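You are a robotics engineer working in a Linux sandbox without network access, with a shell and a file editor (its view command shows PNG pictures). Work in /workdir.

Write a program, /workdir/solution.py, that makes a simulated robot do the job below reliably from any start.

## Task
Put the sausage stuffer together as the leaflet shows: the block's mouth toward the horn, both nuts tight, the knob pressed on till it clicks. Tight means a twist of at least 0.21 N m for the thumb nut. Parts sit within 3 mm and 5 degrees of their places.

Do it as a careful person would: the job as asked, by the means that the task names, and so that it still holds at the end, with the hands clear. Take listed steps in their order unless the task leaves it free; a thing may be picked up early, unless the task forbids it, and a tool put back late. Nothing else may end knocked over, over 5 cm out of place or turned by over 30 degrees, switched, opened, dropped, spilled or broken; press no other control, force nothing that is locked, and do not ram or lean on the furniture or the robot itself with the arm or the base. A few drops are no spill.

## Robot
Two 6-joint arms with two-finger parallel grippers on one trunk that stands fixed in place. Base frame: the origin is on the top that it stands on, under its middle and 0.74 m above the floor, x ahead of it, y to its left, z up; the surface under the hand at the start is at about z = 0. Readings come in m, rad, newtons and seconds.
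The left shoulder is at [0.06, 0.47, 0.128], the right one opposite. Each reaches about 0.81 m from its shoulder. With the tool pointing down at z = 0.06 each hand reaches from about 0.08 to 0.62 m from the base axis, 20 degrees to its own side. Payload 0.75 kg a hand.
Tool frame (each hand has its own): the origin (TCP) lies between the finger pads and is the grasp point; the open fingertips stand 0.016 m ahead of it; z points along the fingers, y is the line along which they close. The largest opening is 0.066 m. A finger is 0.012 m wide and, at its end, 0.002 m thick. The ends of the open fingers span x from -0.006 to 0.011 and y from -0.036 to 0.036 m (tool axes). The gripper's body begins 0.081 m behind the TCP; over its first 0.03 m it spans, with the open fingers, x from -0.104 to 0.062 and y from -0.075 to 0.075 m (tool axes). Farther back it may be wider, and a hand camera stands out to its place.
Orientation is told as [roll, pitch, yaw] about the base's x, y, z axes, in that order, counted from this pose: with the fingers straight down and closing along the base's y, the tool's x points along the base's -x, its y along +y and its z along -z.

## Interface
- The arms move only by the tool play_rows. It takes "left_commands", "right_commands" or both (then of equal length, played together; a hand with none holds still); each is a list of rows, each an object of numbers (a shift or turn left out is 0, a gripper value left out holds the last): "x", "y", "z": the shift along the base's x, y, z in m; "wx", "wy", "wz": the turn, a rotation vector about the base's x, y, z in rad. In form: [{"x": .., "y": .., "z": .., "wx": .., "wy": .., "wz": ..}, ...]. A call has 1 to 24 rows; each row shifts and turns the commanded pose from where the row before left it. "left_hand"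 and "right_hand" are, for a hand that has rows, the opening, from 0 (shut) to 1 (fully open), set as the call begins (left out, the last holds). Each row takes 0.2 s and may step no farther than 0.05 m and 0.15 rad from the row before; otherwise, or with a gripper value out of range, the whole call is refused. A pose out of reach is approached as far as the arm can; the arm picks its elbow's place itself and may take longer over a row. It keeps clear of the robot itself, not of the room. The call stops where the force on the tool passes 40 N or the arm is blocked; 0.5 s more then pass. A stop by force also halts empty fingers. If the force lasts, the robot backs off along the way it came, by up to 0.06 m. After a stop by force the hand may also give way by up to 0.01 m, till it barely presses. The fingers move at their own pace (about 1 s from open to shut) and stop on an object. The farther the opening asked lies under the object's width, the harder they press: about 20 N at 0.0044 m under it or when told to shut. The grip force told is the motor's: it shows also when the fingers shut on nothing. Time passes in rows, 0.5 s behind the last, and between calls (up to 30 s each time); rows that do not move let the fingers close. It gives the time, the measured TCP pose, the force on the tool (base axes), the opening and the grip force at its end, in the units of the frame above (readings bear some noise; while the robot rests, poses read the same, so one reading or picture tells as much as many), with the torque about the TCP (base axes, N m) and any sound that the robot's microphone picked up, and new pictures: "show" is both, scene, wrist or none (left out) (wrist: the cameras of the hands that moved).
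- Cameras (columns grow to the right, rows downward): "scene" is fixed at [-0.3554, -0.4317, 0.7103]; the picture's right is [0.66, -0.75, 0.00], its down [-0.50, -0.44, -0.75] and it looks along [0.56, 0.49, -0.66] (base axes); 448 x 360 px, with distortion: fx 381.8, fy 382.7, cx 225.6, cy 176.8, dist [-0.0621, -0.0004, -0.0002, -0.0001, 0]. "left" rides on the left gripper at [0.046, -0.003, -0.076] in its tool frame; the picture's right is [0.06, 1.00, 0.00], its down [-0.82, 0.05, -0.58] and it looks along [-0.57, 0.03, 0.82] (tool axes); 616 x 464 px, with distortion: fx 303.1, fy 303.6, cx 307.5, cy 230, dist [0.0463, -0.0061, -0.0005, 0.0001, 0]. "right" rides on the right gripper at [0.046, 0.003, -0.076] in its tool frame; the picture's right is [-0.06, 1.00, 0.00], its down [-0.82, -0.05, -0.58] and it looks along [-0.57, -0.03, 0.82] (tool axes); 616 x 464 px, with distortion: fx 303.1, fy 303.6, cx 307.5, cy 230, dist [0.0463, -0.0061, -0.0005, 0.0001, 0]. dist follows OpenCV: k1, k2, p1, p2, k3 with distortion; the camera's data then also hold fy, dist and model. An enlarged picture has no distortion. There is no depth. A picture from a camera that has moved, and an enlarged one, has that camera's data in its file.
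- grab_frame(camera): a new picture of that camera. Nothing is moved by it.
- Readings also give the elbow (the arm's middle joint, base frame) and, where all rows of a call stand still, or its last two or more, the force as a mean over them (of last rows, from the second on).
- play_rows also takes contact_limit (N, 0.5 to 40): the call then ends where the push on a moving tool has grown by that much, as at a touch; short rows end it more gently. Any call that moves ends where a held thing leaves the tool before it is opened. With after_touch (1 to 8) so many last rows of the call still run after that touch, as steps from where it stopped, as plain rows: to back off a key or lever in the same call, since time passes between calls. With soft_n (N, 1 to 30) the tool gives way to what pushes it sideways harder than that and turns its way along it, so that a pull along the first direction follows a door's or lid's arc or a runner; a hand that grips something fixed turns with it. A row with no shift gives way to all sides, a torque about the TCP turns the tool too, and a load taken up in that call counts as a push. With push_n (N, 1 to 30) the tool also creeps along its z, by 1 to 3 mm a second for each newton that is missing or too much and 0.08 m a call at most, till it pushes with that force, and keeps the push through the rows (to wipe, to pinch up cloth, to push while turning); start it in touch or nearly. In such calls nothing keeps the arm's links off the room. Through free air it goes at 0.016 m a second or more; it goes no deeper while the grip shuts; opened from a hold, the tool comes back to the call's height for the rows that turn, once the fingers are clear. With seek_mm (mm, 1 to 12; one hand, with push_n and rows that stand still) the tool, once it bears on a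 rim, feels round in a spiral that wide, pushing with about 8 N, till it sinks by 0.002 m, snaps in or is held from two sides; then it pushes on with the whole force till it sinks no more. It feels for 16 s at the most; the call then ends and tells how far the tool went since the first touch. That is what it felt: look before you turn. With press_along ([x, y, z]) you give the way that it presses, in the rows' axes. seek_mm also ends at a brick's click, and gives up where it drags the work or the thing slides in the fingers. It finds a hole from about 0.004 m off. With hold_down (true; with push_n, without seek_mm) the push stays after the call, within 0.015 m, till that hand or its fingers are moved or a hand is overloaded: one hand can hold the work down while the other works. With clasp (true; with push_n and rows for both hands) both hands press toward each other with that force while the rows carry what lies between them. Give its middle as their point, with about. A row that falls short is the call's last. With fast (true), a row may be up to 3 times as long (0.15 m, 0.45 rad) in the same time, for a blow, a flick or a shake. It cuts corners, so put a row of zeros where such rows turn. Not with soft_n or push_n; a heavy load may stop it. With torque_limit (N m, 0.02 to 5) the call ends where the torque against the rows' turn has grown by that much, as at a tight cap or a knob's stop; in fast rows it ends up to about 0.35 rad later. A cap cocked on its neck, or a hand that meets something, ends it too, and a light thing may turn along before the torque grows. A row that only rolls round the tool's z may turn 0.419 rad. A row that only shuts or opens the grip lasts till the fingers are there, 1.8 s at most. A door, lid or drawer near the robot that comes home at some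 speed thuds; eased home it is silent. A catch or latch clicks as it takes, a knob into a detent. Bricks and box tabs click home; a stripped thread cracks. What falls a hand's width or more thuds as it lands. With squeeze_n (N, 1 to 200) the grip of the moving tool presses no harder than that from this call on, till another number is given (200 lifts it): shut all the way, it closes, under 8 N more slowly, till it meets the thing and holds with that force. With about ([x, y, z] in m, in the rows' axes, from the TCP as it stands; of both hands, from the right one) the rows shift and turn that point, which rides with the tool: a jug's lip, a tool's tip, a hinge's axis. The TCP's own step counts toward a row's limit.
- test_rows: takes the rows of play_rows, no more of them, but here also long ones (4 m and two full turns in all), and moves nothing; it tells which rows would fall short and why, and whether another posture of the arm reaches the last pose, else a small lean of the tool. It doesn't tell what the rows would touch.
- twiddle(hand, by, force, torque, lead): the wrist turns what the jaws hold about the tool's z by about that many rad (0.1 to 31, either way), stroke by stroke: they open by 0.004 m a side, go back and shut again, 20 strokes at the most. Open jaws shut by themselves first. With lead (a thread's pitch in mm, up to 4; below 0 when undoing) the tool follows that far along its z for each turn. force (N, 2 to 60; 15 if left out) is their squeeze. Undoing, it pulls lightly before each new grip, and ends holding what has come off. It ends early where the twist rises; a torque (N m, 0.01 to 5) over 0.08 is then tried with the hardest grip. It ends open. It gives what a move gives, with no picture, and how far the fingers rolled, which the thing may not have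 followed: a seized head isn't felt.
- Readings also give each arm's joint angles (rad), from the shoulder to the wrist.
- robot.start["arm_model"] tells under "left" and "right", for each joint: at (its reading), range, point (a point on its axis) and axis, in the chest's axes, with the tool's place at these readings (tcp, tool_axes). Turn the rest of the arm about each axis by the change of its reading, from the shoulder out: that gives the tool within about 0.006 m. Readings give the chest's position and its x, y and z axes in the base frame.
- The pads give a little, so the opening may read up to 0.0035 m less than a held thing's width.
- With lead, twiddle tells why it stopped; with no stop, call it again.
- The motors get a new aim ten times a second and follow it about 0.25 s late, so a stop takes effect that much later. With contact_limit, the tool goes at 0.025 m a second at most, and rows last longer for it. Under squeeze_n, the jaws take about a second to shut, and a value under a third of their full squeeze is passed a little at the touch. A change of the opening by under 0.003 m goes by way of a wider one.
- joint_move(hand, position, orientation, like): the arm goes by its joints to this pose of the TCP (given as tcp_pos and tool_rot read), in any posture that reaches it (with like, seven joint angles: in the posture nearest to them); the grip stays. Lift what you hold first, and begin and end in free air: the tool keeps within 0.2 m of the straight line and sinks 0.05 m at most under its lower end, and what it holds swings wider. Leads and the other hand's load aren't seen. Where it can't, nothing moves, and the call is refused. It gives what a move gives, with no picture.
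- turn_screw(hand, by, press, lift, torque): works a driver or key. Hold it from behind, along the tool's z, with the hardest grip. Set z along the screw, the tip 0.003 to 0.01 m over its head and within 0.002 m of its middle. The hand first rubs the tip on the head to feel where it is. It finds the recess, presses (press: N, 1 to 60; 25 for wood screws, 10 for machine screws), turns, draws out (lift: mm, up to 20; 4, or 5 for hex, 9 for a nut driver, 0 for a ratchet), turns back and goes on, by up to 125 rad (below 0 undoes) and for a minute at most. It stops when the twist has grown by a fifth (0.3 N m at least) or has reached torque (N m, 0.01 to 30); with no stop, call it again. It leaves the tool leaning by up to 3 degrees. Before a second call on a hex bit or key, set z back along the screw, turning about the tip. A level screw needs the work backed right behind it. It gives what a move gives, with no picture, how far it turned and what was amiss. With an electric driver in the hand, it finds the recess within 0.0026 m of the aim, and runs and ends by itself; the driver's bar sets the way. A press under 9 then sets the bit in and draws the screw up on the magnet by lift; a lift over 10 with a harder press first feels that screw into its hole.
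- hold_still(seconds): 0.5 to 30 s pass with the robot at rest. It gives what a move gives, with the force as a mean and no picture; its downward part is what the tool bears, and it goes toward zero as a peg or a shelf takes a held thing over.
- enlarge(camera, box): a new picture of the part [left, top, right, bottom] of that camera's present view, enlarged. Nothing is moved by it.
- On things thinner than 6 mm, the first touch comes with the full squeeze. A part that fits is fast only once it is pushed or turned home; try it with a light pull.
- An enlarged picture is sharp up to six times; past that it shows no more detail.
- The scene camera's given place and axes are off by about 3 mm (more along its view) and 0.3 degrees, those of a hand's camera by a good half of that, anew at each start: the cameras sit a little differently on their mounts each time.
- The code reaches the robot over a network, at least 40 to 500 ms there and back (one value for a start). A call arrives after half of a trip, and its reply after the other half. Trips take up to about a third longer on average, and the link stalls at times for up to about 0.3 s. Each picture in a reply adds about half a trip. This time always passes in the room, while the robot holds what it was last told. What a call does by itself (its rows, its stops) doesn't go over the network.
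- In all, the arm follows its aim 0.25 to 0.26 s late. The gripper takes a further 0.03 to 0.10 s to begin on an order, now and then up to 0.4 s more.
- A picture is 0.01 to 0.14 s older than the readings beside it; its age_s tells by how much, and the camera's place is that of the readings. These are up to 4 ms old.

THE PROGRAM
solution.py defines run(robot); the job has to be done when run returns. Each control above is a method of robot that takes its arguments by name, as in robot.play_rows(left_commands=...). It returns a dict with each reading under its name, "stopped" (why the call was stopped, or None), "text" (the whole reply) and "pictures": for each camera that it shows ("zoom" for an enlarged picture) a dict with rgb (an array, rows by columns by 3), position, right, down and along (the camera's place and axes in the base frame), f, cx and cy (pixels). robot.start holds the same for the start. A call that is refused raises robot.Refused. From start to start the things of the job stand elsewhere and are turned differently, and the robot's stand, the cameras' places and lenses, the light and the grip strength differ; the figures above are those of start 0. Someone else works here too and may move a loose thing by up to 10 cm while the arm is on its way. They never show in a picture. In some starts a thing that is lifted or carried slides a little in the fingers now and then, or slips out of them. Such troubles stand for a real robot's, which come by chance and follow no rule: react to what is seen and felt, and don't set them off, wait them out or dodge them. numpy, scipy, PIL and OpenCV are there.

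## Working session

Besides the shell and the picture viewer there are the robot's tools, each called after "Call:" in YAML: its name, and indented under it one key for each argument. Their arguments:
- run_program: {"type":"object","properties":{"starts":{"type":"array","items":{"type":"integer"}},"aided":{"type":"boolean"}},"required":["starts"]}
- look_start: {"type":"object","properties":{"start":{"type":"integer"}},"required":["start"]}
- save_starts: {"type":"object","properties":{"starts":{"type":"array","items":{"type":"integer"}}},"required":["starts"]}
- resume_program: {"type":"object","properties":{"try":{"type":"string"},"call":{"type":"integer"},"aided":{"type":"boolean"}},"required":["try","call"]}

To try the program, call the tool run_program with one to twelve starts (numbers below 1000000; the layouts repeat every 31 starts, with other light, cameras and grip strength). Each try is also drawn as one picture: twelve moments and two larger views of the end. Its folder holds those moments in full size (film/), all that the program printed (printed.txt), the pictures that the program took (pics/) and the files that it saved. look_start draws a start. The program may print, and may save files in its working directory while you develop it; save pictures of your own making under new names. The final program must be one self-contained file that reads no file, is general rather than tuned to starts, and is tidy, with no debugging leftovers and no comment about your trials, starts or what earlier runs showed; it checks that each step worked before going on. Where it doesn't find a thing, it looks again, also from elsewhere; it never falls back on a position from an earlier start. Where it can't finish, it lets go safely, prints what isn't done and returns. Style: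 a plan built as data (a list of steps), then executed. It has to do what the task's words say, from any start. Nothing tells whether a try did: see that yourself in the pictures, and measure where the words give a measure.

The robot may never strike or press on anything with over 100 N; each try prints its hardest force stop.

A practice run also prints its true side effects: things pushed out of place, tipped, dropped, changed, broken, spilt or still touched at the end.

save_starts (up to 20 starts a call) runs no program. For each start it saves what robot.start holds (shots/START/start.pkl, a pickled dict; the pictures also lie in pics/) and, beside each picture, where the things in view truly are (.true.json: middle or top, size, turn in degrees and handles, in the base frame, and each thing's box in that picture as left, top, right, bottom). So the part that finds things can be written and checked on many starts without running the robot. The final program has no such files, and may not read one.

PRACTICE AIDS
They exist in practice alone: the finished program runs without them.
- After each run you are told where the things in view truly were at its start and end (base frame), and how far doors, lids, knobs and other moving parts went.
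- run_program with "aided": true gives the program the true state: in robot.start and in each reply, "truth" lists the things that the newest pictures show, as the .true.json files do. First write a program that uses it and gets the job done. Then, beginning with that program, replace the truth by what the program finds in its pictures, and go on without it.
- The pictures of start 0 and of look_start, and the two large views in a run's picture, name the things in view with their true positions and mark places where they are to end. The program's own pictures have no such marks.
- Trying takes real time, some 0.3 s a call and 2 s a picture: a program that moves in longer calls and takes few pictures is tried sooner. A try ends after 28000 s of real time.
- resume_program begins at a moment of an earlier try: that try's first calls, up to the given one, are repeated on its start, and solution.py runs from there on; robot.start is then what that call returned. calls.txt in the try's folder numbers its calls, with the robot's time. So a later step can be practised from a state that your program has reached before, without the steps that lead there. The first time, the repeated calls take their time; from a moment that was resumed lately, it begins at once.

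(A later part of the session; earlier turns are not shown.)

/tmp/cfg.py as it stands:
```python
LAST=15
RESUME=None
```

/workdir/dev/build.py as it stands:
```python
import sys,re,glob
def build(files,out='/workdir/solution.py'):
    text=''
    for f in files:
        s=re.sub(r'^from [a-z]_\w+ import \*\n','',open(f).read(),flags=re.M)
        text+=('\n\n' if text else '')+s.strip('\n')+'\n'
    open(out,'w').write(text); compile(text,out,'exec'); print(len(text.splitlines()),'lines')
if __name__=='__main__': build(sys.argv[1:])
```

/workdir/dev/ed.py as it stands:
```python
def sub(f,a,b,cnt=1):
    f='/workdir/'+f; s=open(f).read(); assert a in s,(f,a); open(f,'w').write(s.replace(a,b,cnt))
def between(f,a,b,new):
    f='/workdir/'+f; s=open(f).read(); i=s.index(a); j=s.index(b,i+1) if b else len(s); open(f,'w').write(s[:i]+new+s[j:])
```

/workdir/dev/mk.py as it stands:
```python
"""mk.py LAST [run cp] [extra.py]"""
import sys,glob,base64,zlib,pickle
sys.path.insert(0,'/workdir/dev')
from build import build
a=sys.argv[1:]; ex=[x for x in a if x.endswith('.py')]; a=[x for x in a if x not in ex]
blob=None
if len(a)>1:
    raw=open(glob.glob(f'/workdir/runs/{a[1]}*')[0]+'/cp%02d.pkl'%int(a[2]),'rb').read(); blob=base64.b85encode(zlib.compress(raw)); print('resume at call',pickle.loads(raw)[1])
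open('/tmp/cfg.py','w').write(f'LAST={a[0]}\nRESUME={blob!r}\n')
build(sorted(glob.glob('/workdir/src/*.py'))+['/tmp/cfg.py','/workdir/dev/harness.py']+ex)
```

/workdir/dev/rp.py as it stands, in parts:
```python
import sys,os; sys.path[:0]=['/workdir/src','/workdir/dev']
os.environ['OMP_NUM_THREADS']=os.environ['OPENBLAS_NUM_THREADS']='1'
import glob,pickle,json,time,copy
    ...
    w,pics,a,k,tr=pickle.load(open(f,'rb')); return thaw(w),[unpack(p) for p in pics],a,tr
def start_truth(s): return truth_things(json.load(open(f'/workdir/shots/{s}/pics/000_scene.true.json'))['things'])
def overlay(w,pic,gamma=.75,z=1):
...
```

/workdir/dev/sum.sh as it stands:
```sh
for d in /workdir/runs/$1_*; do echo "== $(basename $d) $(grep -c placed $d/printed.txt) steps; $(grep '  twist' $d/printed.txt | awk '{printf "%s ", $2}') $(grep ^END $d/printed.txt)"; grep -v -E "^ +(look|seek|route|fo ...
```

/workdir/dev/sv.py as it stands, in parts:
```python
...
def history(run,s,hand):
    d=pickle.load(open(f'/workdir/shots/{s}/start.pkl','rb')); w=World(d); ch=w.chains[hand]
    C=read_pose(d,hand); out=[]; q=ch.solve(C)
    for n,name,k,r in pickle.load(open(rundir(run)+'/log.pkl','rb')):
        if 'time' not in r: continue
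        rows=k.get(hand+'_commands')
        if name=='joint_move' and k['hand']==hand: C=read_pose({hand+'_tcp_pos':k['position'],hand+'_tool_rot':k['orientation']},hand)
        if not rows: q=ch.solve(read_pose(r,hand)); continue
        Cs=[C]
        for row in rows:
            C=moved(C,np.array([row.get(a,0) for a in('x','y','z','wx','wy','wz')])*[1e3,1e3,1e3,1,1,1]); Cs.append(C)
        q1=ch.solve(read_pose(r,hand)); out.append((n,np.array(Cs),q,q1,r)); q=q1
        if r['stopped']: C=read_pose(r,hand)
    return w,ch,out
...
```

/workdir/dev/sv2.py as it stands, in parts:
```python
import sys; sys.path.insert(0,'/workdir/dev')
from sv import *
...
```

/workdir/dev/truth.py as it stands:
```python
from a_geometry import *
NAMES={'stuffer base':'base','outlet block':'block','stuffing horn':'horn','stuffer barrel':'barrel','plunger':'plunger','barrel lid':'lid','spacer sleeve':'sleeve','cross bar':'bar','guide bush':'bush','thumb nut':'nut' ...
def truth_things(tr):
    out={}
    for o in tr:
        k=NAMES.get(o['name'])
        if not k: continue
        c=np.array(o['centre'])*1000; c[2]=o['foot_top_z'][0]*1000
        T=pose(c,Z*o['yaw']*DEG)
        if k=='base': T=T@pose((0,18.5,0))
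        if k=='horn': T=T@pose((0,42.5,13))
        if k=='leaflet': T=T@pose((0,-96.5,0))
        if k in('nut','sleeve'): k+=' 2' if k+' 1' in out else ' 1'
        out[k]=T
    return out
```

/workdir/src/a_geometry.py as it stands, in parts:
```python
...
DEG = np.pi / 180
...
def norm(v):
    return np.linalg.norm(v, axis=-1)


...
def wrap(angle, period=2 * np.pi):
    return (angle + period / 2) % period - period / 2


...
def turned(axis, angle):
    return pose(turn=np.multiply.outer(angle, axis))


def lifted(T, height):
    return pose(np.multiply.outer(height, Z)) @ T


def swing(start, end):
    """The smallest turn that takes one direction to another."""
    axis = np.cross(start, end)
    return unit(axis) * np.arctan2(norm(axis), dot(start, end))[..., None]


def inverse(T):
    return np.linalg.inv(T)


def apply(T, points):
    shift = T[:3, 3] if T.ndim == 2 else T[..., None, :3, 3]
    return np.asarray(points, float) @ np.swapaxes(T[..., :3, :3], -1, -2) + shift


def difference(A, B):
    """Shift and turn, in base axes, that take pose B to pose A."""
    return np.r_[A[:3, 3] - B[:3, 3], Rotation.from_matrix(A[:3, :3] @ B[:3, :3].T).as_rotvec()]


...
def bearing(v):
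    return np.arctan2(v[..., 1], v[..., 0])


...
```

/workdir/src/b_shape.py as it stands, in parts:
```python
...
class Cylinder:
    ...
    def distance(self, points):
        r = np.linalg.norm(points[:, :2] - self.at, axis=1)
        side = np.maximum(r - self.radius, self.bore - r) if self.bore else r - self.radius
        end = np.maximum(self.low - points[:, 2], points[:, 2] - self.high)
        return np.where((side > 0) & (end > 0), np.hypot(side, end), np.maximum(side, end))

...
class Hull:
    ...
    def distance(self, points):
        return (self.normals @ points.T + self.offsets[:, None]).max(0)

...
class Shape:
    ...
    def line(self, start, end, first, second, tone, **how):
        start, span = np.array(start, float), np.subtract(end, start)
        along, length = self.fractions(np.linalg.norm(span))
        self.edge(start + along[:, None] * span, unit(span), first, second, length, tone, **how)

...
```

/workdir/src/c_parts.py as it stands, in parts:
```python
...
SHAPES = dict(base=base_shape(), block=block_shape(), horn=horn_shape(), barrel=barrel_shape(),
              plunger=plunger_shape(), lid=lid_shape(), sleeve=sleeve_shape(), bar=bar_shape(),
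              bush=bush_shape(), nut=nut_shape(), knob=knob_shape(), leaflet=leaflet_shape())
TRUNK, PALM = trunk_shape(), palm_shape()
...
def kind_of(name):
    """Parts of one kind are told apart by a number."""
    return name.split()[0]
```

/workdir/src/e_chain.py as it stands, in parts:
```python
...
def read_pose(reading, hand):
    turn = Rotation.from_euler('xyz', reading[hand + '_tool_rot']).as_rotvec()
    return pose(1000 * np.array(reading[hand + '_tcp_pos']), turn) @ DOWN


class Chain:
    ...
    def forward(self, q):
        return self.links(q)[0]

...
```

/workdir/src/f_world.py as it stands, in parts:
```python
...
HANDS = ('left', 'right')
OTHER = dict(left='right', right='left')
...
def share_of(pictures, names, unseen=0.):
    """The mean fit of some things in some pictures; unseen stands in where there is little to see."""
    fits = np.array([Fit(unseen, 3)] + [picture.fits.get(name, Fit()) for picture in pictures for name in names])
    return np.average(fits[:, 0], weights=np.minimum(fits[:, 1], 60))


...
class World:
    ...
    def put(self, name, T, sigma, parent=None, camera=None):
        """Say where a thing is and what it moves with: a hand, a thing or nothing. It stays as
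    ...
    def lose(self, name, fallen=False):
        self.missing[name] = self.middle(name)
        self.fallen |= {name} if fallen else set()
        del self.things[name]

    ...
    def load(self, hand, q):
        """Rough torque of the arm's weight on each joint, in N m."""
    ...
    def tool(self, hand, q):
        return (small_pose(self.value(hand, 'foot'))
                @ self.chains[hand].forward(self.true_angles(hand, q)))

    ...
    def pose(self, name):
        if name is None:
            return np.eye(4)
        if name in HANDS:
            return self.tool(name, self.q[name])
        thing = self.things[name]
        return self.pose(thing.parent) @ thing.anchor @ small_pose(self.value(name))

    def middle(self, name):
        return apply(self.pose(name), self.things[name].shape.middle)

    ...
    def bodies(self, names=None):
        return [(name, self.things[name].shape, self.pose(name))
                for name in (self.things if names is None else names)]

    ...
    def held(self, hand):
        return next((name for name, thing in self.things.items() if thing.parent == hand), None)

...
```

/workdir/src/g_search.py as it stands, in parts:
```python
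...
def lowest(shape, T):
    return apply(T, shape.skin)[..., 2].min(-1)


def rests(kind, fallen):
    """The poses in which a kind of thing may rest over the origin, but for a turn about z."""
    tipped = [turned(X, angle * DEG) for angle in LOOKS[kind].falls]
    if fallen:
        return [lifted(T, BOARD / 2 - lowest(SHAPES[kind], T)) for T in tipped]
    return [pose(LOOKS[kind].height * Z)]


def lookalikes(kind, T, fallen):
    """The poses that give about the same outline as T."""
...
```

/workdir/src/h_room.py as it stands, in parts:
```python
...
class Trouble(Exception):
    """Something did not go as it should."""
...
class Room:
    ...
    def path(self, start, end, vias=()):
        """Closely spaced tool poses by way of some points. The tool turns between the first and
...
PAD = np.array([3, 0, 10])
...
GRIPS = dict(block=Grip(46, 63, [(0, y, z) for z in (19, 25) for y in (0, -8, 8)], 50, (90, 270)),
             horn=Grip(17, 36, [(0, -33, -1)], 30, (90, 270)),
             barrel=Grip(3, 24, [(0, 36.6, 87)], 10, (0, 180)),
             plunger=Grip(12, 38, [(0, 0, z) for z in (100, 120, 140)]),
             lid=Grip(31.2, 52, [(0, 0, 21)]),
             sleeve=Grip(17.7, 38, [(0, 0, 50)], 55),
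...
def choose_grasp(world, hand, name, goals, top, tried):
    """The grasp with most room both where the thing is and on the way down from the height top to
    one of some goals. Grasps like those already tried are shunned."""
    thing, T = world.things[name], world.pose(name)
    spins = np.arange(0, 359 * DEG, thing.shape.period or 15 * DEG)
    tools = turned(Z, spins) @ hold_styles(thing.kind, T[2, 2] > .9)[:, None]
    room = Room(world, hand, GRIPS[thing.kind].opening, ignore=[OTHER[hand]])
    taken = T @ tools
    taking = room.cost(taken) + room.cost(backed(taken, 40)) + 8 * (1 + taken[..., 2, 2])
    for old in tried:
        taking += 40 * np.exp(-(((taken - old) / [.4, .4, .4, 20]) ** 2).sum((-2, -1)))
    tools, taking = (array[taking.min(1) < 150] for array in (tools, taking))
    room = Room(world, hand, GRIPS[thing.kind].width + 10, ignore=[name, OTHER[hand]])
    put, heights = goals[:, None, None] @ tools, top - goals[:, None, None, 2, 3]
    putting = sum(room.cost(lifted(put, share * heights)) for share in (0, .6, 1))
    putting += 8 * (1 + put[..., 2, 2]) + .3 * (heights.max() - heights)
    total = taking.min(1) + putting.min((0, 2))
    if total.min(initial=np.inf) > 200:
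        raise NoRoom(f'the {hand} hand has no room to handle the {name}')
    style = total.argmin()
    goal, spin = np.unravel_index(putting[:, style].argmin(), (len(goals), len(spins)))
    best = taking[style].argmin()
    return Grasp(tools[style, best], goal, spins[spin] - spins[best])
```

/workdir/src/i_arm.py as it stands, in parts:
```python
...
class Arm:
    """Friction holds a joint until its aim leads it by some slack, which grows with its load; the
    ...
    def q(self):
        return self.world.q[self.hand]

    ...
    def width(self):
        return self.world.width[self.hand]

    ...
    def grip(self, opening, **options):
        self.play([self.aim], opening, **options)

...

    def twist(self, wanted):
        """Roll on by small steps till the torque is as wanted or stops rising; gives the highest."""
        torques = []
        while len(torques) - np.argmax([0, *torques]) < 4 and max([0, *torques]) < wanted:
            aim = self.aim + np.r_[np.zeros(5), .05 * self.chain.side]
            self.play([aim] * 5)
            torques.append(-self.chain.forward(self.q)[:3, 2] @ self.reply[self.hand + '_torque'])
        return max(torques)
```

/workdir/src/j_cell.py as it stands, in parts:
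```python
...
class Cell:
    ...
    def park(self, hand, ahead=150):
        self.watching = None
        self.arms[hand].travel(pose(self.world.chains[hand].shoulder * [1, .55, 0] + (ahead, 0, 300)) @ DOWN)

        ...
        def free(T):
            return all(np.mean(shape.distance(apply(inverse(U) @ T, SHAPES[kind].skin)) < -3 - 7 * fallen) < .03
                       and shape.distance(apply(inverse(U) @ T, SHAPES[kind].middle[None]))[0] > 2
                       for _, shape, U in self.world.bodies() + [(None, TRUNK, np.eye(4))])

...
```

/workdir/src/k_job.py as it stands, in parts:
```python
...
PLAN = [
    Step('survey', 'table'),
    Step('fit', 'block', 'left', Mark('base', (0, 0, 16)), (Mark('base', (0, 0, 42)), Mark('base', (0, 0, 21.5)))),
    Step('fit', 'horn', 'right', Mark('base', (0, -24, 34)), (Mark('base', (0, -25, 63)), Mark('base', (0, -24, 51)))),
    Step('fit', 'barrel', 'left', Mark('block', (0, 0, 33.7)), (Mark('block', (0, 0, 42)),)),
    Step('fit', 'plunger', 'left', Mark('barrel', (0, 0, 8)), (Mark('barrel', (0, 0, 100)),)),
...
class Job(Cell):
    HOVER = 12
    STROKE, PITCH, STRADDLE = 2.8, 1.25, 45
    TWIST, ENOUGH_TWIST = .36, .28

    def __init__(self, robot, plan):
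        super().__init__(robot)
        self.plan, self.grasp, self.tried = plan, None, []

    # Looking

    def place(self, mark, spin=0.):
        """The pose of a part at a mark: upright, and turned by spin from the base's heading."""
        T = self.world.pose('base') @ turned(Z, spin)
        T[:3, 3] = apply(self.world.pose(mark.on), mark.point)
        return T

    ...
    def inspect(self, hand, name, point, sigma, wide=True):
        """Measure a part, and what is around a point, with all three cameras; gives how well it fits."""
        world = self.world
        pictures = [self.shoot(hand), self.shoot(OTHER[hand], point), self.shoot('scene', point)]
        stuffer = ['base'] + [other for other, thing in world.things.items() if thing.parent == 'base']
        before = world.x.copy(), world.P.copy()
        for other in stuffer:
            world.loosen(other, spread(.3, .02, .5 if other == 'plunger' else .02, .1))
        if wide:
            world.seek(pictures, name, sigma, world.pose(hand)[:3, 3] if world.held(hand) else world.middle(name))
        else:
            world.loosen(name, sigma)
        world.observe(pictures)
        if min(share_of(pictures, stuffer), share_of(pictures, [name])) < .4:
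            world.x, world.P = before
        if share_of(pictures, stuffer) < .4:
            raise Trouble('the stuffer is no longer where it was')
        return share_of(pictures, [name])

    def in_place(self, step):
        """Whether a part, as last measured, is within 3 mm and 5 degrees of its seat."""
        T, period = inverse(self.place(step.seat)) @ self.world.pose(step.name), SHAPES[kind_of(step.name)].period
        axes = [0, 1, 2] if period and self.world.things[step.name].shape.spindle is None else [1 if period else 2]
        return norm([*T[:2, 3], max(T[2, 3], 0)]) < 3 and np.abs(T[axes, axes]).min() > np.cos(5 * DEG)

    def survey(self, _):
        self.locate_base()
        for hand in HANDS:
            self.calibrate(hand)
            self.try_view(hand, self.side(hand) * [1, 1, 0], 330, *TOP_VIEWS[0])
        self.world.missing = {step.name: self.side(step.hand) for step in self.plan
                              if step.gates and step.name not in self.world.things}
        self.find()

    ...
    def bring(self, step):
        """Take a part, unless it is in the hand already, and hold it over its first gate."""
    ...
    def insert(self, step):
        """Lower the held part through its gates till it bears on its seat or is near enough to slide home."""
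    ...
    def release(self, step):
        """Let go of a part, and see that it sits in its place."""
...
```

```bash
cd /workdir; python3 - <<'E'
import sys; sys.path.insert(0,'dev')
from ed import *
f='src/k_job.py'
between(f,"        T, period = inverse(self.place","    def survey(",'''        T, shape = inverse(self.place(step.seat)) @ self.world.pose(step.name), SHAPES[kind_of(step.name)]
        axis = Z if shape.spindle is None else shape.spindle
        turn = wrap(bearing(T[:3, 1]) - np.pi / 2, shape.period) if shape.period else 0
        return norm([*T[:2, 3], max(T[2, 3], 0)]) < 3 and max(norm(swing(axis, T[:3, :3] @ axis)), abs(turn)) < 5 * DEG

''')
sub(f,'''        if min(share_of(pictures, stuffer), share_of(pictures, [name])) < .4:
            world.x, world.P = before
        if share_of(pictures, stuffer) < .4:
            raise Trouble('the stuffer is no longer where it was')
        return share_of(pictures, [name])
''','''        share, around = share_of(pictures, [name]), share_of(pictures, set(stuffer) - {name}, unseen=1)
        if min(share, around) < .4:
            world.x, world.P = before
        if around < .4:
            raise Trouble('the stuffer is no longer where it was')
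        return share
''')
f='src/h_room.py'
sub(f,"    tools, taking = (array[taking.min(1) < 150] for array in (tools, taking))\n","    promising = taking.min(1) <= taking.min() + 150\n    tools, taking = tools[promising], taking[promising]\n")
sub(f,"total.min(initial=np.inf)","total.min()")
E
cat > dev/dry.py <<'E'
"""dry.py [-f] starts : plan only; -f puts each part in a random fallen pose"""
import sys,os; sys.path[:0]=['/workdir/src','/workdir/dev']
os.environ['OMP_NUM_THREADS']=os.environ['OPENBLAS_NUM_THREADS']='1'
from k_job import *
from truth import truth_things
import pickle,json,time
np.set_printoptions(linewidth=200,suppress=True,precision=1)
class Fake:
    class Refused(Exception): pass
    def __init__(s,start): s.start=start; s.rows=0
W=[0]; LINE=[]
def play(self,aims,opening=None,**k):
    self.aim=self.world.q[self.hand]=aims[-1]; self.heard='snap'
    if opening is not None: self.world.width[self.hand]=opening or W[0]
    return True
Arm.play=play; Arm.SLACK=Arm.DRAG=Arm.SAG=np.zeros(6); Arm.can_reach=lambda *a:True
no=lambda *a,**k:1
Job.confirm=Job.inspect=Job.check_base=Job.check_table=Job.shoot=World.seek=World.observe=World.lose=no
old=Job.pick
def pick(s,step,goals,top):
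    old(s,step,goals,top); g=s.grasp; LINE.append('%s%d/%d@%d'%(step.hand[0],round(np.arccos(np.clip(-g.tool[2,2],-1,1))/DEG)*np.sign(g.tool[2,0]),g.goal,round(apply(g.tool,PAD)[2])))
Job.pick=pick
F='-f' in sys.argv
for s in map(int,[a for a in sys.argv[1:] if a[0]!='-']):
    d=pickle.load(open(f'/workdir/shots/{s}/start.pkl','rb')); job=Job(Fake(d),PLAN); w=job.world; rng=np.random.default_rng(s)
    T=truth_things(json.load(open(f'/workdir/shots/{s}/pics/000_scene.true.json'))['things'])
    print('START',s,T['base'][:3,3],round(bearing(T['base'][:3,0])/DEG),len(T))
    if len(T)<14: continue
    for k in T: w.put(k,T[k],np.zeros(6))
    w.floor=10; line=''
    for step in PLAN:
        if not step.gates: continue
        t=time.time(); name=step.name; kind=kind_of(name); W[0]=GRIPS[kind].width; LINE.clear(); sh=SHAPES[kind]; info=''
        while F:
            r=rests(kind,True); U=r[-1] if kind not in('horn','bar','lid') else r[0]; l=lookalikes(kind,U,True); U=l[rng.integers(len(l))] if kind=='block' else U
            if kind in('nut','bush','knob'): U=turned(X,rng.choice([90,180])*DEG)
            U=turned(Z,rng.uniform(0,7))@U; p=T[name][:3,3]+rng.uniform(0,.8)*(T['base'][:3,3]-T[name][:3,3])+rng.normal(size=3)*30
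            U=pose(p-apply(U,sh.middle))@U; U=lifted(U,rng.choice([0,10])-lowest(sh,U))
            if all(x.distance(apply(inverse(V)@U,sh.skin)).min()>3 for n,x,V in w.bodies()+[(0,TRUNK,np.eye(4))] if n!=name): w.put(name,U,np.zeros(6)); info=f'{w.middle(name)} {U[:3,2]}'; break
        try:
            job.park(step.hand); job.bring(step); job.insert(step); job.release(step)
        except Trouble as e:
            LINE.append('T:'+str(e)[4:28])
            try:
                assert not w.held(step.hand); job.park(step.hand); step=step._replace(hand=OTHER[step.hand]); job.bring(step); job.insert(step); job.release(step)
            except (Trouble,AssertionError) as e:
                LINE.append('FAIL:'+str(e)[4:28]); w.put(name,job.place(step.seat),np.zeros(6),'base')
        job.tried=[]
        if F: print('  ',name,info,*LINE,'%.0fs'%(time.time()-t))
        line+=f'{name[:3]} {" ".join(LINE)} '
    F or print('   ',line)
E
(python3 dev/dry.py 1 9 11 > /tmp/a.txt 2>&1 &) ; python3 dev/dry.py -f 1 9 11; cat /tmp/a.txt
```

```text
START 1 [202.4  22.3   0. ] -70 14
START 1 [202.4  22.3   0. ] -70 14
Traceback (most recent call last):
  File "/workdir/dev/dry.py", line 41, in <module>
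    job.park(step.hand); job.bring(step); job.insert(step); job.release(step)
                         ~~~~~~~~~^^^^^^
  File "/workdir/src/k_job.py", line 259, in bring
    self.take(step)
    ~~~~~~~~~^^^^^^
  File "/workdir/src/k_job.py", line 203, in take
    self.watch(OTHER[step.hand])
    ~~~~~~~~~~^^^^^^^^^^^^^^^^^^
  File "/workdir/src/k_job.py", line 80, in watch
    self.view(hand, target, 290, azimuth, 60, 0)
    ~~~~~~~~~^^^^^^^^^^^^^^^^^^^^^^^^^^^^^^^^^^^
  File "/workdir/src/j_cell.py", line 45, in view
    self.arms[hand].reset_aim()
    ~~~~~~~~~~~~~~~~~~~~~~~~~^^
  File "/workdir/src/i_arm.py", line 51, in reset_aim
    if self.call('joint_move', self.chain.solve(T), hand=self.hand, position=(T[:3, 3] / 1000).tolist(),
       ~~~~~~~~~^^^^^^^^^^^^^^^^^^^^^^^^^^^^^^^^^^^^^^^^^^^^^^^^^^^^^^^^^^^^^^^^^^^^^^^^^^^^^^^^^^^^^^^^
  File "/workdir/src/i_arm.py", line 35, in call
    self.reply = getattr(self.robot, control)(**arguments)
                 ~~~~~~~^^^^^^^^^^^^^^^^^^^^^
AttributeError: 'Fake' object has no attribute 'joint_move'Traceback (most recent call last):
  File "/workdir/dev/dry.py", line 41, in <module>
    job.park(step.hand); job.bring(step); job.insert(step); job.release(step)
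                         ~~~~~~~~~^^^^^^
  File "/workdir/src/k_job.py", line 259, in bring
    self.take(step)
    ~~~~~~~~~^^^^^^
  File "/workdir/src/k_job.py", line 203, in take
    self.watch(OTHER[step.hand])
    ~~~~~~~~~~^^^^^^^^^^^^^^^^^^
  File "/workdir/src/k_job.py", line 80, in watch
    self.view(hand, target, 290, azimuth, 60, 0)
    ~~~~~~~~~^^^^^^^^^^^^^^^^^^^^^^^^^^^^^^^^^^^
  File "/workdir/src/j_cell.py", line 45, in view
    self.arms[hand].reset_aim()
    ~~~~~~~~~~~~~~~~~~~~~~~~~^^
  File "/workdir/src/i_arm.py", line 51, in reset_aim
    if self.call('joint_move', self.chain.solve(T), hand=self.hand, position=(T[:3, 3] / 1000).tolist(),
       ~~~~~~~~~^^^^^^^^^^^^^^^^^^^^^^^^^^^^^^^^^^^^^^^^^^^^^^^^^^^^^^^^^^^^^^^^^^^^^^^^^^^^^^^^^^^^^^^^
                 orientation=Rotation.from_matrix((T @ DOWN)[:3, :3]).as_euler('xyz').tolist()):
                 ^^^^^^^^^^^^^^^^^^^^^^^^^^^^^^^^^^^^^^^^^^^^^^^^^^^^^^^^^^^^^^^^^^^^^^^^^^^^^^
  File "/workdir/src/i_arm.py", line 35, in call
    self.reply = getattr(self.robot, control)(**arguments)
                 ~~~~~~~^^^^^^^^^^^^^^^^^^^^^
AttributeError: 'Fake' object has no attribute 'joint_move'
```

```bash
cd /workdir; sed -i 's/Arm.can_reach=lambda/Arm.reset_aim=Arm.can_reach=lambda/' dev/dry.py; (python3 dev/dry.py 1 9 11 2>&1 | tail -8 > /tmp/a.txt &) ; timeout 550 python3 dev/dry.py -f 1 9 11 2>&1 | tail -42; cat /tmp/a.txt
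```

```text
START 1 [202.4  22.3   0. ] -70 14
   block [ 50.6 219.9  30.9] [-0.  0.  1.] l-35/0@25 5s
   horn [ 121.7 -106.    20.9] [-0.  -0.1  1. ] r5/0@-1 2s
   barrel [220.6 313.1  48.1] [-0.9 -0.4  0. ] l-20/0@87 7s
   plunger [176.9 156.1  21.8] [ 1.  -0.1 -0.2] l50/0@100 3s
   lid [ 95.3 171.1  12.5] [0. 0. 1.] l0/0@21 2s
   sleeve 1 [226.9 -88.    8.4] [-0.9 -0.4  0. ] r80/0@50 3s
   sleeve 2 [219.  -97.2   8.4] [0.6 0.8 0. ] T:right hand has no room t FAIL:left hand has no room to 3s
   bar [ 107.2 -262.5    5.8] [0. 0. 1.] r5/0@9 2s
   bush [ 257.7 -290.6   10.7] [ 0. -0. -1.] r130/6@13 r-60/0@20 10s
   nut 1 [140.8 -65.1  15.6] [1.  0.3 0. ] r90/0@13 7s
   nut 2 [ 198.1 -151.5    8.7] [ 0. -0. -1.] r130/5@8 r-60/0@13 T:right hand has no free w FAIL: 12s
   knob [ 165.6 -267.8   21.4] [ 0.5 -0.8  0. ] r-50/0@28 2s
START 9 [191.2  18.1   0. ] -112 14
   block [150.7 154.3  32.2] [ 0.4 -0.9  0. ] T:left hand has no room to FAIL:right hand has no room t 6s
   horn [  86.3 -205.    10.9] [ 0.  -0.1  1. ] T:right hand has no room t FAIL:left hand has no room to 1s
   barrel [202.1 325.   48.1] [ 1.  -0.2  0. ] l20/0@87 7s
   plunger [192.5 159.6  31.8] [ 0.9  0.3 -0.2] l50/0@100 3s
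   lid [ 83.9 288.3  12.4] [0. 0. 1.] l0/0@21 3s
   sleeve 1 [286.  -64.4  18.4] [-0.6  0.8  0. ] r90/0@50 4s
   sleeve 2 [ 242.4 -148.7   18.4] [ 0.1 -1.   0. ] r90/4@50 2s
   bar [  91.5 -143.2    5.8] [0. 0. 1.] r-5/0@9 2s
   bush [ 215.9 -134.6   24.9] [-0.8 -0.6  0. ] r-50/0@20 2s
   nut 1 [ 231.  -128.4   18.7] [-0.  0. -1.] r130/4@8 r80/0@13 8s
   nut 2 [ 156.6 -144.5   18.7] [-0. -0. -1.] r130/6@8 r-50/0@13 13s
   knob [ 186.7 -224.2   30.4] [ 0. -0. -1.] r130/7@28 r70/0@28 2s
START 11 [221.4   9.3   0. ] -83 14
   block [130.1 107.1  21.2] [-0.3  0.9  0. ] l-40/0@25 3s
   horn [  80.6 -127.2   20.9] [-0.1  0.   1. ] r10/0@-1 1s
   barrel [220.6 319.   48.1] [0.1 1.  0. ] l10/0@87 7s
   plunger [209.9 242.5  21.8] [ 1.  -0.  -0.2] l70/0@120 2s
   lid [122.2 255.1  22.4] [0. 0. 1.] l-5/0@21 3s
   sleeve 1 [ 177.8 -109.6   18.4] [0.8 0.6 0. ] T:right hand has no room t FAIL:left hand has no room to 3s
   sleeve 2 [ 226.9 -129.8    8.4] [-0.4 -0.9  0. ] T:right hand has no room t FAIL:left hand has no room to 3s
   bar [ 173.9 -123.3   15.8] [0. 0. 1.] T:right hand has no room t FAIL:left hand has no room to 1s
   bush [ 196.4 -197.6   24.9] [0.8 0.6 0. ] r40/0@20 5s
   nut 1 [193.2 -99.   25.6] [0.8 0.6 0. ] r90/0@13 7s
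   nut 2 [ 176.5 -204.8    8.7] [ 0. -0. -1.] r130/1@8 r-70/0@13 6s
   knob [ 193.  -149.5   30.4] [-0. -0. -1.] r130/5@28 r-50/0@28 9s
START 1 [202.4  22.3   0. ] -70 14
    blo l-30/0@25 hor r0/0@-1 bar l0/0@87 plu l-5/0@120 lid l0/0@21 sle r0/0@50 sle r-30/1@50 bar r-10/0@9 bus r-15/0@20 nut r0/0@13 nut r15/0@13 kno r-15/0@28 
START 9 [191.2  18.1   0. ] -112 14
    blo l40/0@25 hor r0/0@-1 bar l0/0@87 plu l-5/0@120 lid l0/0@21 sle r0/0@50 sle r35/1@50 bar r-10/0@9 bus r-10/0@20 nut r0/0@13 nut r-20/0@13 kno r-10/0@28 
START 11 [221.4   9.3   0. ] -83 14
    blo l35/0@25 hor r0/0@-1 bar l0/0@87 plu l-10/0@120 lid l-5/0@21 sle r0/0@50 sle r20/0@50 bar r-10/0@9 bus r-10/0@20 nut r0/0@13 nut r-15/0@13 kno r-10/0@28 
```

```bash
cd /workdir; python3 dev/mk.py 15
```

```text
2305 lines
```

Call:
run_program:
  starts: [1,8,9,11,14]
  aided: true

```text
start 1: the program ran to its end; ended at 956 s after 753 calls; force stops 0; side effects: none; picture: runs/020_start1/film.png
truly, at the start (base frame, m): stuffer base middle [0.185, 0.016, 0.1], turned -70.0 degrees; outlet block middle [0.075, 0.215, 0.031], turned 0.0 degrees; stuffing horn middle [0.064, -0.224, 0.027], turned -3.0 degrees; stuffer barrel middle [0.202, 0.325, 0.06], turned -90.0 degrees; plunger middle [0.202, 0.215, 0.098], turned -90.0 degrees; barrel lid middle [0.08, 0.325, 0.023], turned -90.0 degrees; spacer sleeve middle [0.245, -0.165, 0.04], turned -93.0 degrees; spacer sleeve middle [0.241, -0.23, 0.04], turned -93.0 degrees; cross bar middle [0.12, -0.234, 0.024], turned -93.0 degrees; guide bush middle [0.238, -0.3, 0.021], turned -93.0 degrees; thumb nut middle [0.185, -0.162, 0.019], turned 87.0 degrees; thumb nut middle [0.181, -0.227, 0.019], turned 87.0 degrees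; palm knob middle [0.175, -0.297, 0.031], turned 87.0 degrees; sausage stuffer leaflet middle [0.422, 0.002, 0.133], turned -97.0 degrees; fittings board middle [0.156, -0.236, 0.014], turned -93.0 degrees; barrel board middle [0.14, 0.27, 0.005], turned -90.0 degrees
truly, at the end (base frame, m): stuffer base middle [0.185, 0.016, 0.1], turned -70.0 degrees; outlet block middle [0.202, 0.023, 0.037], turned -70.0 degrees; stuffing horn middle [0.14, 0.001, 0.035], turned -70.0 degrees; stuffer barrel middle [0.202, 0.022, 0.1], turned -112.0 degrees; plunger middle [0.203, 0.022, 0.146], turned -100.0 degrees; barrel lid middle [0.203, 0.023, 0.157], turned 80.0 degrees; spacer sleeve middle [0.181, 0.083, 0.14], turned -145.0 degrees; spacer sleeve middle [0.224, -0.038, 0.14], turned -73.0 degrees; cross bar middle [0.203, 0.023, 0.177], turned -70.0 degrees; guide bush middle [0.203, 0.023, 0.184], turned -26.0 degrees; thumb nut middle [0.18, 0.083, 0.192], turned -2.0 degrees; thumb nut middle [0.224, -0.038, 0.192], turned -3.0 degrees; palm knob middle [0.203, 0.023, 0.239], turned 107.0 degrees; sausage stuffer leaflet middle [0.422, 0.002, 0.133], turned -97.0 degrees; fittings board middle [0.156, -0.236, 0.014], turned -93.0 degrees; barrel board middle [0.14, 0.27, 0.005], turned -90.0 degrees

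start 8: the program ran to its end; ended at 1116 s after 675 calls; force stops 0; side effects: none; picture: runs/020_start8/film.png
truly, at the start (base frame, m): stuffer base middle [0.162, 0.017, 0.1], turned -97.0 degrees; outlet block middle [0.075, 0.215, 0.031], turned 0.0 degrees; stuffing horn middle [0.057, -0.231, 0.027], turned -1.0 degrees; stuffer barrel middle [0.202, 0.325, 0.06], turned -90.0 degrees; plunger middle [0.202, 0.215, 0.098], turned -90.0 degrees; barrel lid middle [0.08, 0.325, 0.023], turned -90.0 degrees; spacer sleeve middle [0.236, -0.165, 0.04], turned -91.0 degrees; spacer sleeve middle [0.234, -0.23, 0.04], turned -91.0 degrees; cross bar middle [0.113, -0.238, 0.024], turned -91.0 degrees; guide bush middle [0.233, -0.3, 0.021], turned -91.0 degrees; thumb nut middle [0.176, -0.164, 0.019], turned 89.0 degrees; thumb nut middle [0.174, -0.229, 0.019], turned 89.0 degrees; palm knob middle [0.17, -0.299, 0.031], turned 89.0 degrees; red napkin middle [0.351, 0.56, 0.013], its own corners [[0.419, 0.544, 0.001], [0.426, 0.624, 0.011], [0.249, 0.539, 0.001], [0.358, 0.46, 0.002]], 35% lying open; fittings board middle [0.149, -0.239, 0.014], turned -91.0 degrees; sausage stuffer leaflet middle [0.4, 0.126, 0.133], turned -93.0 degrees
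truly, at the end (base frame, m): stuffer base middle [0.162, 0.016, 0.1], turned -98.0 degrees; outlet block middle [0.181, 0.014, 0.037], turned -98.0 degrees; stuffing horn middle [0.115, 0.023, 0.035], turned -98.0 degrees; stuffer barrel middle [0.181, 0.013, 0.1], turned -109.0 degrees; plunger middle [0.182, 0.014, 0.146], turned -112.0 degrees; barrel lid middle [0.182, 0.014, 0.157], turned 8.0 degrees; spacer sleeve middle [0.19, 0.077, 0.14], turned 127.0 degrees; spacer sleeve middle [0.172, -0.05, 0.14], turned -55.0 degrees; cross bar middle [0.182, 0.014, 0.177], turned -98.0 degrees; guide bush middle [0.181, 0.015, 0.184], turned -53.0 degrees; thumb nut middle [0.189, 0.077, 0.192], turned 54.0 degrees; thumb nut middle [0.172, -0.05, 0.192], turned 25.0 degrees; palm knob middle [0.182, 0.014, 0.239], turned 112.0 degrees; fittings board middle [0.149, -0.239, 0.014], turned -91.0 degrees; barrel board middle [0.14, 0.27, 0.005], turned -90.0 degrees; sausage stuffer leaflet middle [0.4, 0.126, 0.133], turned -93.0 degrees

start 9: the program ran to its end; ended at 1004 s after 725 calls; force stops 0; side effects: none; picture: runs/020_start9/film.png
truly, at the start (base frame, m): stuffer base middle [0.174, 0.025, 0.1], turned -112.0 degrees; outlet block middle [0.075, 0.215, 0.031], turned 0.0 degrees; stuffing horn middle [0.062, -0.231, 0.027], turned 2.0 degrees; stuffer barrel middle [0.202, 0.325, 0.06], turned -90.0 degrees; plunger middle [0.202, 0.215, 0.098], turned -90.0 degrees; barrel lid middle [0.08, 0.325, 0.023], turned -90.0 degrees; spacer sleeve middle [0.237, -0.156, 0.04], turned -88.0 degrees; spacer sleeve middle [0.239, -0.221, 0.04], turned -88.0 degrees; cross bar middle [0.119, -0.235, 0.024], turned -88.0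 degrees; guide bush middle [0.242, -0.291, 0.021], turned -88.0 degrees; thumb nut middle [0.177, -0.158, 0.019], turned 92.0 degrees; thumb nut middle [0.179, -0.223, 0.019], turned 92.0 degrees; palm knob middle [0.179, -0.293, 0.031], turned 92.0 degrees; sausage stuffer leaflet middle [0.408, -0.058, 0.133], turned -91.0 degrees; blue dish cloth middle [0.331, -0.522, 0.019], its own corners [[0.221, -0.568, 0.006], [0.315, -0.485, 0.001], [0.454, -0.451, 0.001], [0.329, -0.577, 0.001]], 34% lying open; fittings board middle [0.155, -0.234, 0.014], turned -88.0 degrees
truly, at the end (base frame, m): stuffer base middle [0.177, 0.026, 0.1], turned -114.0 degrees; outlet block middle [0.194, 0.018, 0.037], turned -114.0 degrees; stuffing horn middle [0.133, 0.046, 0.035], turned -114.0 degrees; stuffer barrel middle [0.195, 0.018, 0.1], turned -111.0 degrees; plunger middle [0.195, 0.018, 0.146], turned -114.0 degrees; barrel lid middle [0.195, 0.018, 0.157], turned -84.0 degrees; spacer sleeve middle [0.221, 0.077, 0.14], turned -93.0 degrees; spacer sleeve middle [0.168, -0.04, 0.14], turned -68.0 degrees; cross bar middle [0.195, 0.019, 0.177], turned 66.0 degrees; guide bush middle [0.195, 0.018, 0.184], turned -68.0 degrees; thumb nut middle [0.22, 0.077, 0.192], turned 62.0 degrees; thumb nut middle [0.168, -0.04, 0.192], turned 79.0 degrees; palm knob middle [0.195, 0.018, 0.239], turned 98.0 degrees; sausage stuffer leaflet middle [0.408, -0.058, 0.133], turned -91.0 degrees; fittings board middle [0.155, -0.234, 0.014], turned -88.0 degrees; barrel board middle [0.14, 0.27, 0.005], turned -90.0 degrees

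start 11: the program ran to its end; ended at 1232 s after 690 calls; force stops 0; side effects: none; picture: runs/020_start11/film.png
truly, at the start (base frame, m): stuffer base middle [0.203, 0.007, 0.1], turned -83.0 degrees; outlet block middle [0.075, 0.215, 0.031], turned 0.0 degrees; stuffing horn middle [0.054, -0.226, 0.027], turned -2.0 degrees; stuffer barrel middle [0.202, 0.325, 0.06], turned -90.0 degrees; plunger middle [0.202, 0.215, 0.098], turned -90.0 degrees; barrel lid middle [0.08, 0.325, 0.023], turned -90.0 degrees; spacer sleeve middle [0.234, -0.164, 0.04], turned -92.0 degrees; spacer sleeve middle [0.231, -0.229, 0.04], turned -92.0 degrees; cross bar middle [0.11, -0.234, 0.024], turned -92.0 degrees; guide bush middle [0.228, -0.299, 0.021], turned -92.0 degrees; thumb nut middle [0.174, -0.162, 0.019], turned 88.0 degrees; thumb nut middle [0.171, -0.227, 0.019], turned 88.0 degrees; palm knob middle [0.166, -0.297, 0.031], turned 88.0 degrees; sausage stuffer leaflet middle [0.414, 0.039, 0.133], turned -90.0 degrees; fittings board middle [0.146, -0.236, 0.014], turned -92.0 degrees; barrel board middle [0.14, 0.27, 0.005], turned -90.0 degrees
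truly, at the end (base frame, m): stuffer base middle [0.203, 0.007, 0.1], turned -84.0 degrees; outlet block middle [0.222, 0.009, 0.037], turned -84.0 degrees; stuffing horn middle [0.156, 0.002, 0.035], turned -84.0 degrees; stuffer barrel middle [0.222, 0.008, 0.1], turned -130.0 degrees; plunger middle [0.222, 0.009, 0.146], turned -99.0 degrees; barrel lid middle [0.223, 0.009, 0.157], turned 142.0 degrees; spacer sleeve middle [0.214, 0.072, 0.14], turned 124.0 degrees; spacer sleeve middle [0.228, -0.055, 0.14], turned -86.0 degrees; cross bar middle [0.222, 0.01, 0.177], turned 96.0 degrees; guide bush middle [0.223, 0.009, 0.184], turned -41.0 degrees; thumb nut middle [0.214, 0.072, 0.192], turned 58.0 degrees; thumb nut middle [0.228, -0.055, 0.192], turned 12.0 degrees; palm knob middle [0.222, 0.009, 0.239], turned 95.0 degrees; sausage stuffer leaflet middle [0.414, 0.039, 0.133], turned -90.0 degrees; fittings board middle [0.146, -0.236, 0.014], turned -92.0 degrees; barrel board middle [0.14, 0.27, 0.005], turned -90.0 degrees

start 14: the program ran to its end; ended at 890 s after 690 calls; force stops 0; side effects: none; picture: runs/020_start14/film.png
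truly, at the start (base frame, m): stuffer base middle [0.186, 0.014, 0.1], turned -98.0 degrees; outlet block middle [0.075, 0.215, 0.031], turned 0.0 degrees; stuffing horn middle [0.08, -0.228, 0.027], turned -1.0 degrees; stuffer barrel middle [0.202, 0.325, 0.06], turned -90.0 degrees; plunger middle [0.202, 0.215, 0.098], turned -90.0 degrees; barrel lid middle [0.08, 0.325, 0.023], turned -90.0 degrees; spacer sleeve middle [0.259, -0.163, 0.04], turned -91.0 degrees; spacer sleeve middle [0.257, -0.228, 0.04], turned -91.0 degrees; cross bar middle [0.136, -0.236, 0.024], turned -91.0 degrees; guide bush middle [0.256, -0.298, 0.021], turned -91.0 degrees; thumb nut middle [0.199, -0.162, 0.019], turned 89.0 degrees; thumb nut middle [0.197, -0.227, 0.019], turned 89.0 degrees; palm knob middle [0.193, -0.297, 0.031], turned 89.0 degrees; sausage stuffer leaflet middle [0.409, 0.031, 0.133], turned -89.0 degrees; fittings board middle [0.172, -0.236, 0.014], turned -91.0 degrees; barrel board middle [0.14, 0.27, 0.005], turned -90.0 degrees
truly, at the end (base frame, m): stuffer base middle [0.187, 0.014, 0.1], turned -98.0 degrees; outlet block middle [0.205, 0.011, 0.037], turned -98.0 degrees; stuffing horn middle [0.14, 0.022, 0.035], turned -98.0 degrees; stuffer barrel middle [0.205, 0.011, 0.1], turned -111.0 degrees; plunger middle [0.205, 0.011, 0.146], turned -98.0 degrees; barrel lid middle [0.205, 0.011, 0.157], turned 127.0 degrees; spacer sleeve middle [0.214, 0.075, 0.14], turned 129.0 degrees; spacer sleeve middle [0.195, -0.052, 0.14], turned -69.0 degrees; cross bar middle [0.206, 0.012, 0.177], turned -98.0 degrees; guide bush middle [0.206, 0.011, 0.184], turned -54.0 degrees; thumb nut middle [0.214, 0.075, 0.192], turned -8.0 degrees;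 thumb nut middle [0.196, -0.052, 0.192], turned 78.0 degrees; palm knob middle [0.205, 0.011, 0.239], turned 111.0 degrees; fittings board middle [0.172, -0.236, 0.014], turned -91.0 degrees; sausage stuffer leaflet middle [0.409, 0.031, 0.133], turned -89.0 degrees; barrel board middle [0.14, 0.27, 0.005], turned -90.0 degrees
```

```bash
cd /workdir; bash dev/sum.sh 020
```

```text
== 020_start1 14 steps; 0.41 0.27 0.41  END t 954.1 cpu 220
fit lid: the lid has slipped out of the fingers
      ! 194 play_rows ['stopped in row 1 (left hand): the held thing left the tool; the commanded pose is now the measured one'] 
    identify True lid [-0.0 0.0 1.0 84.0 327.6 10.3]
tighten nut 2: the nut 2 is not tight on the bar
== 020_start11 14 steps; 0.4 0.36  END t 1226.5 cpu 208
    identify False horn [0.0 0.0 1.0 -1.7 -395.2 27.0]
    identify False sleeve 2 [0.0 0.0 1.0 175.2 -221.8 10.0]
    identify False sleeve 2 [0.0 0.0 1.0 167.1 -219.8 10.0]
    identify False sleeve 2 [0.0 0.0 1.0 333.2 -440.0 10.0]
== 020_start14 14 steps; 0.29 0.38  END t 888.3 cpu 201
    identify False horn [0.0 0.0 1.0 2.4 -396.3 27.0]
    identify False sleeve 2 [0.0 0.0 1.0 198.9 -218.5 10.0]
    identify False sleeve 2 [0.0 0.0 1.0 192.9 -165.2 10.0]
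== 020_start8 14 steps; 0.42 0.37  END t 1111.2 cpu 184
== 020_start9 14 steps; 0.29 0.39  END t 1001.1 cpu 222
    identify False horn [0.0 0.0 1.0 -76.9 -409.2 27.0]
      ! 316 play_rows ['stopped in row 7 (right hand): the held thing left the tool; the commanded pose is now the measured one'] 
fit bar: the bar has slipped out of the fingers
    identify True bar [0.2 0.0 1.0 119.4 -232.3 6.6]
    identify True bar [-0.0 0.0 1.0 124.0 -227.7 14.9]
```

```bash
cd /workdir; cat > dev/tw.py <<'E'
import sys; sys.path.insert(0,'/workdir/dev')
from rp import *
for d in sorted(glob.glob('/workdir/runs/%s*'%sys.argv[1])):
    L=pickle.load(open(d+'/log.pkl','rb')); print(d.split('/')[-1]); line=[]; free={h:[] for h in HANDS}; p0=None
    for n,name,k,r in L:
        if name!='play_rows': continue
        h='left' if 'left_commands' in k else 'right'; rows=k[h+'_commands']; T=read_pose(r,h); tq=-T[:3,2]@r[h+'_torque']
        w=np.array([[x[c] for c in('wx','wy','wz')] for x in rows])@T[:3,2]
        if 'torque_limit' in k and w[0]>0 and not r['stopped']: free[h].append(round(100*tq))
        if len(rows)==5 and abs(w[0]-.05)<.01 and abs(w[1])<1e-6:
            if not line: line=[f'  {n} {h} grip {r[h+"_grip_force"]} free {free[h]} :']; p0=T[:3,3]; free[h]=[]
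            line.append('%d'%(100*tq)); last=(r[h+'_grip_width'],norm(T[:3,3]-p0).round(1))
        elif line: print(*line,last,'after',round(100*tq)); line=[]
E
python3 dev/tw.py 020; python3 dev/tw.py 018_start1
```

```text
020_start1
  530 right grip 21.2 free [7, -2, 8, 0, 4, 3, 7] : 24 26 33 33 40 (0.0306, np.float64(0.6)) after -5
  669 left grip 21.1 free [4, 2, 3, 6, 4, 5, 4] : 23 27 23 21 10 16 (0.0304, np.float64(0.9)) after -3
  708 left grip 21.7 free [] : 35 40 (0.0304, np.float64(0.1)) after -4
020_start11
  499 right grip 26.9 free [5, 4, 0, 5, 5, 4, 6, 6] : 6 17 14 19 26 28 32 35 39 (0.0297, np.float64(0.4)) after -4
  640 left grip 26.8 free [3, 6, 1, 3, 3, 4, 1, 5] : 9 11 16 23 28 28 33 36 (0.0295, np.float64(1.1)) after -5
020_start14
  503 right grip 21.8 free [3, 2, 7, 4, 2, 5, 6, 7] : 26 29 26 22 18 15 (0.0307, np.float64(0.2)) after 4
  643 left grip 22.3 free [6, 2, 9, 5, 2, -2, 6] : 19 26 31 31 37 (0.0296, np.float64(0.1)) after -3
020_start8
  479 right grip 27.9 free [0, 2, 3, 7, 5, 3, 4, 5] : 10 20 24 27 33 33 42 (0.0295, np.float64(0.1)) after -2
  622 left grip 28.4 free [4, 5, 1, 5, 4, 3, 3] : 22 17 22 25 33 35 36 (0.0295, np.float64(0.4)) after -7
020_start9
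  533 right grip 26.6 free [2, 2, 2, 3, 1, 6, 4, 7] : 25 28 26 25 23 6 (0.0303, np.float64(0.7)) after -4
  677 left grip 27.0 free [1, 2, 6, 0, 4, 6, 4, 3] : 25 28 25 30 35 39 (0.0295, np.float64(0.4)) after -5
018_start1
018_start10
  458 right grip 32.8 free [3, 1, 6, 6, 0, 6, 7, 4] : 21 24 22 25 36 (0.0295, np.float64(0.5)) after -9
  596 left grip 32.9 free [0, 4, 6, 2, 6, -1, 4, 6, 6] : 28 28 30 18 13 24 31 39 (0.0295, np.float64(0.4)) after -2
018_start11
018_start12
  461 right grip 32.8 free [-1, 8, 7, 5, 6, 5, 5, 6] : 26 30 30 24 15 24 (0.0302, np.float64(0.5)) after 2
  599 left grip 33.0 free [5, 2, 3, 5, 2, 8, 6, 6] : 23 29 38 (0.0296, np.float64(0.1)) after -6
018_start13
  444 right grip 33.0 free [4, 4, 4, 0, 3, 5, 5, 5] : 27 32 36 (0.0304, np.float64(0.0)) after -1
  571 left grip 32.8 free [1, 1, 2, 0, 2, 2, 5] : 21 27 29 33 38 (0.0294, np.float64(0.1)) after -10
018_start14
018_start15
  466 right grip 31.2 free [4, 3, 9, 7, 4, 6, 1, 3] : 24 26 34 34 40 (0.0294, np.float64(0.2)) after -8
  596 left grip 31.9 free [3, 3, 5, 2, 2, 11, 9] : 29 31 34 40 (0.0308, np.float64(0.2)) after 1
```

```bash
cd /workdir; python3 - <<'E'
import sys; sys.path.insert(0,'dev')
from ed import *
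between('src/i_arm.py','    def twist(',None,'''    def twist(self, wanted):
        """Roll on by small steps till the torque is as wanted or the fingers begin to walk off what
        they hold. Gives the highest mean of two readings in a row."""
        start, torques = self.pose, [0, 0]
        while len(torques) < 24 and np.mean(torques[-2:]) < wanted and norm(difference(self.pose, start)[:3]) < 2:
            self.play([self.aim + np.r_[np.zeros(5), .05 * self.chain.side]] * 5)
            torques.append(-self.chain.forward(self.q)[:3, 2] @ self.reply[self.hand + '_torque'])
        return np.convolve(torques, [.5, .5]).max()
''')
sub('src/k_job.py',"    TWIST, ENOUGH_TWIST = .36, .28\n","    # Torque readings include the wrist's friction and noise, so these lie well over 0.21 N m.\n    TWIST, ENOUGH_TWIST = .37, .32\n")
E
cat > dev/x_drop.py <<'E'
DROP = None
def prepare(job):
    rng = np.random.default_rng(int(abs(job.robot.start['left_tcp_pos'][0]) * 1e4) + 7); done = set(); state = {}
    follow, play, perform = Arm.follow, Arm.play, Job.perform
    def new_follow(s, poses, strides, opening=None):
        name = s.world.held(s.hand)
        if name and len(poses) > 9 and name not in done and (DROP is None or name in DROP): done.add(name); state['cut'] = True
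        return follow(s, poses, strides, opening)
    def new_play(s, aims, *a, **k):
        if state.pop('cut', 0):
            n = 1 + int(len(aims) * rng.uniform() ** 1.3); play(s, aims[:n]); name = s.world.held(s.hand)
            print('DROP', name, s.robot.n, '%d/%d' % (n, len(aims)), s.world.pose(name)[:3, 3])
            s.grip(66); s.grip(0); s.world.lose(name, True); raise Trouble('dropped but caught')
        return play(s, aims, *a, **k)
    def new_perform(s, step):
        if step.action == 'tighten' and (step.name in state or NOTIGHT): return True
        if perform(s, step): return True
        print('GAVE UP', step.name); state[step.name] = 1; s.world.missing.clear()
        return kind_of(step.name) in ('horn', 'bush', 'nut', 'lid')
    Arm.follow, Arm.play, Job.perform = new_follow, new_play, new_perform
NOTIGHT = True
E
python3 dev/mk.py 14 dev/x_drop.py
```

```text
2329 lines
```

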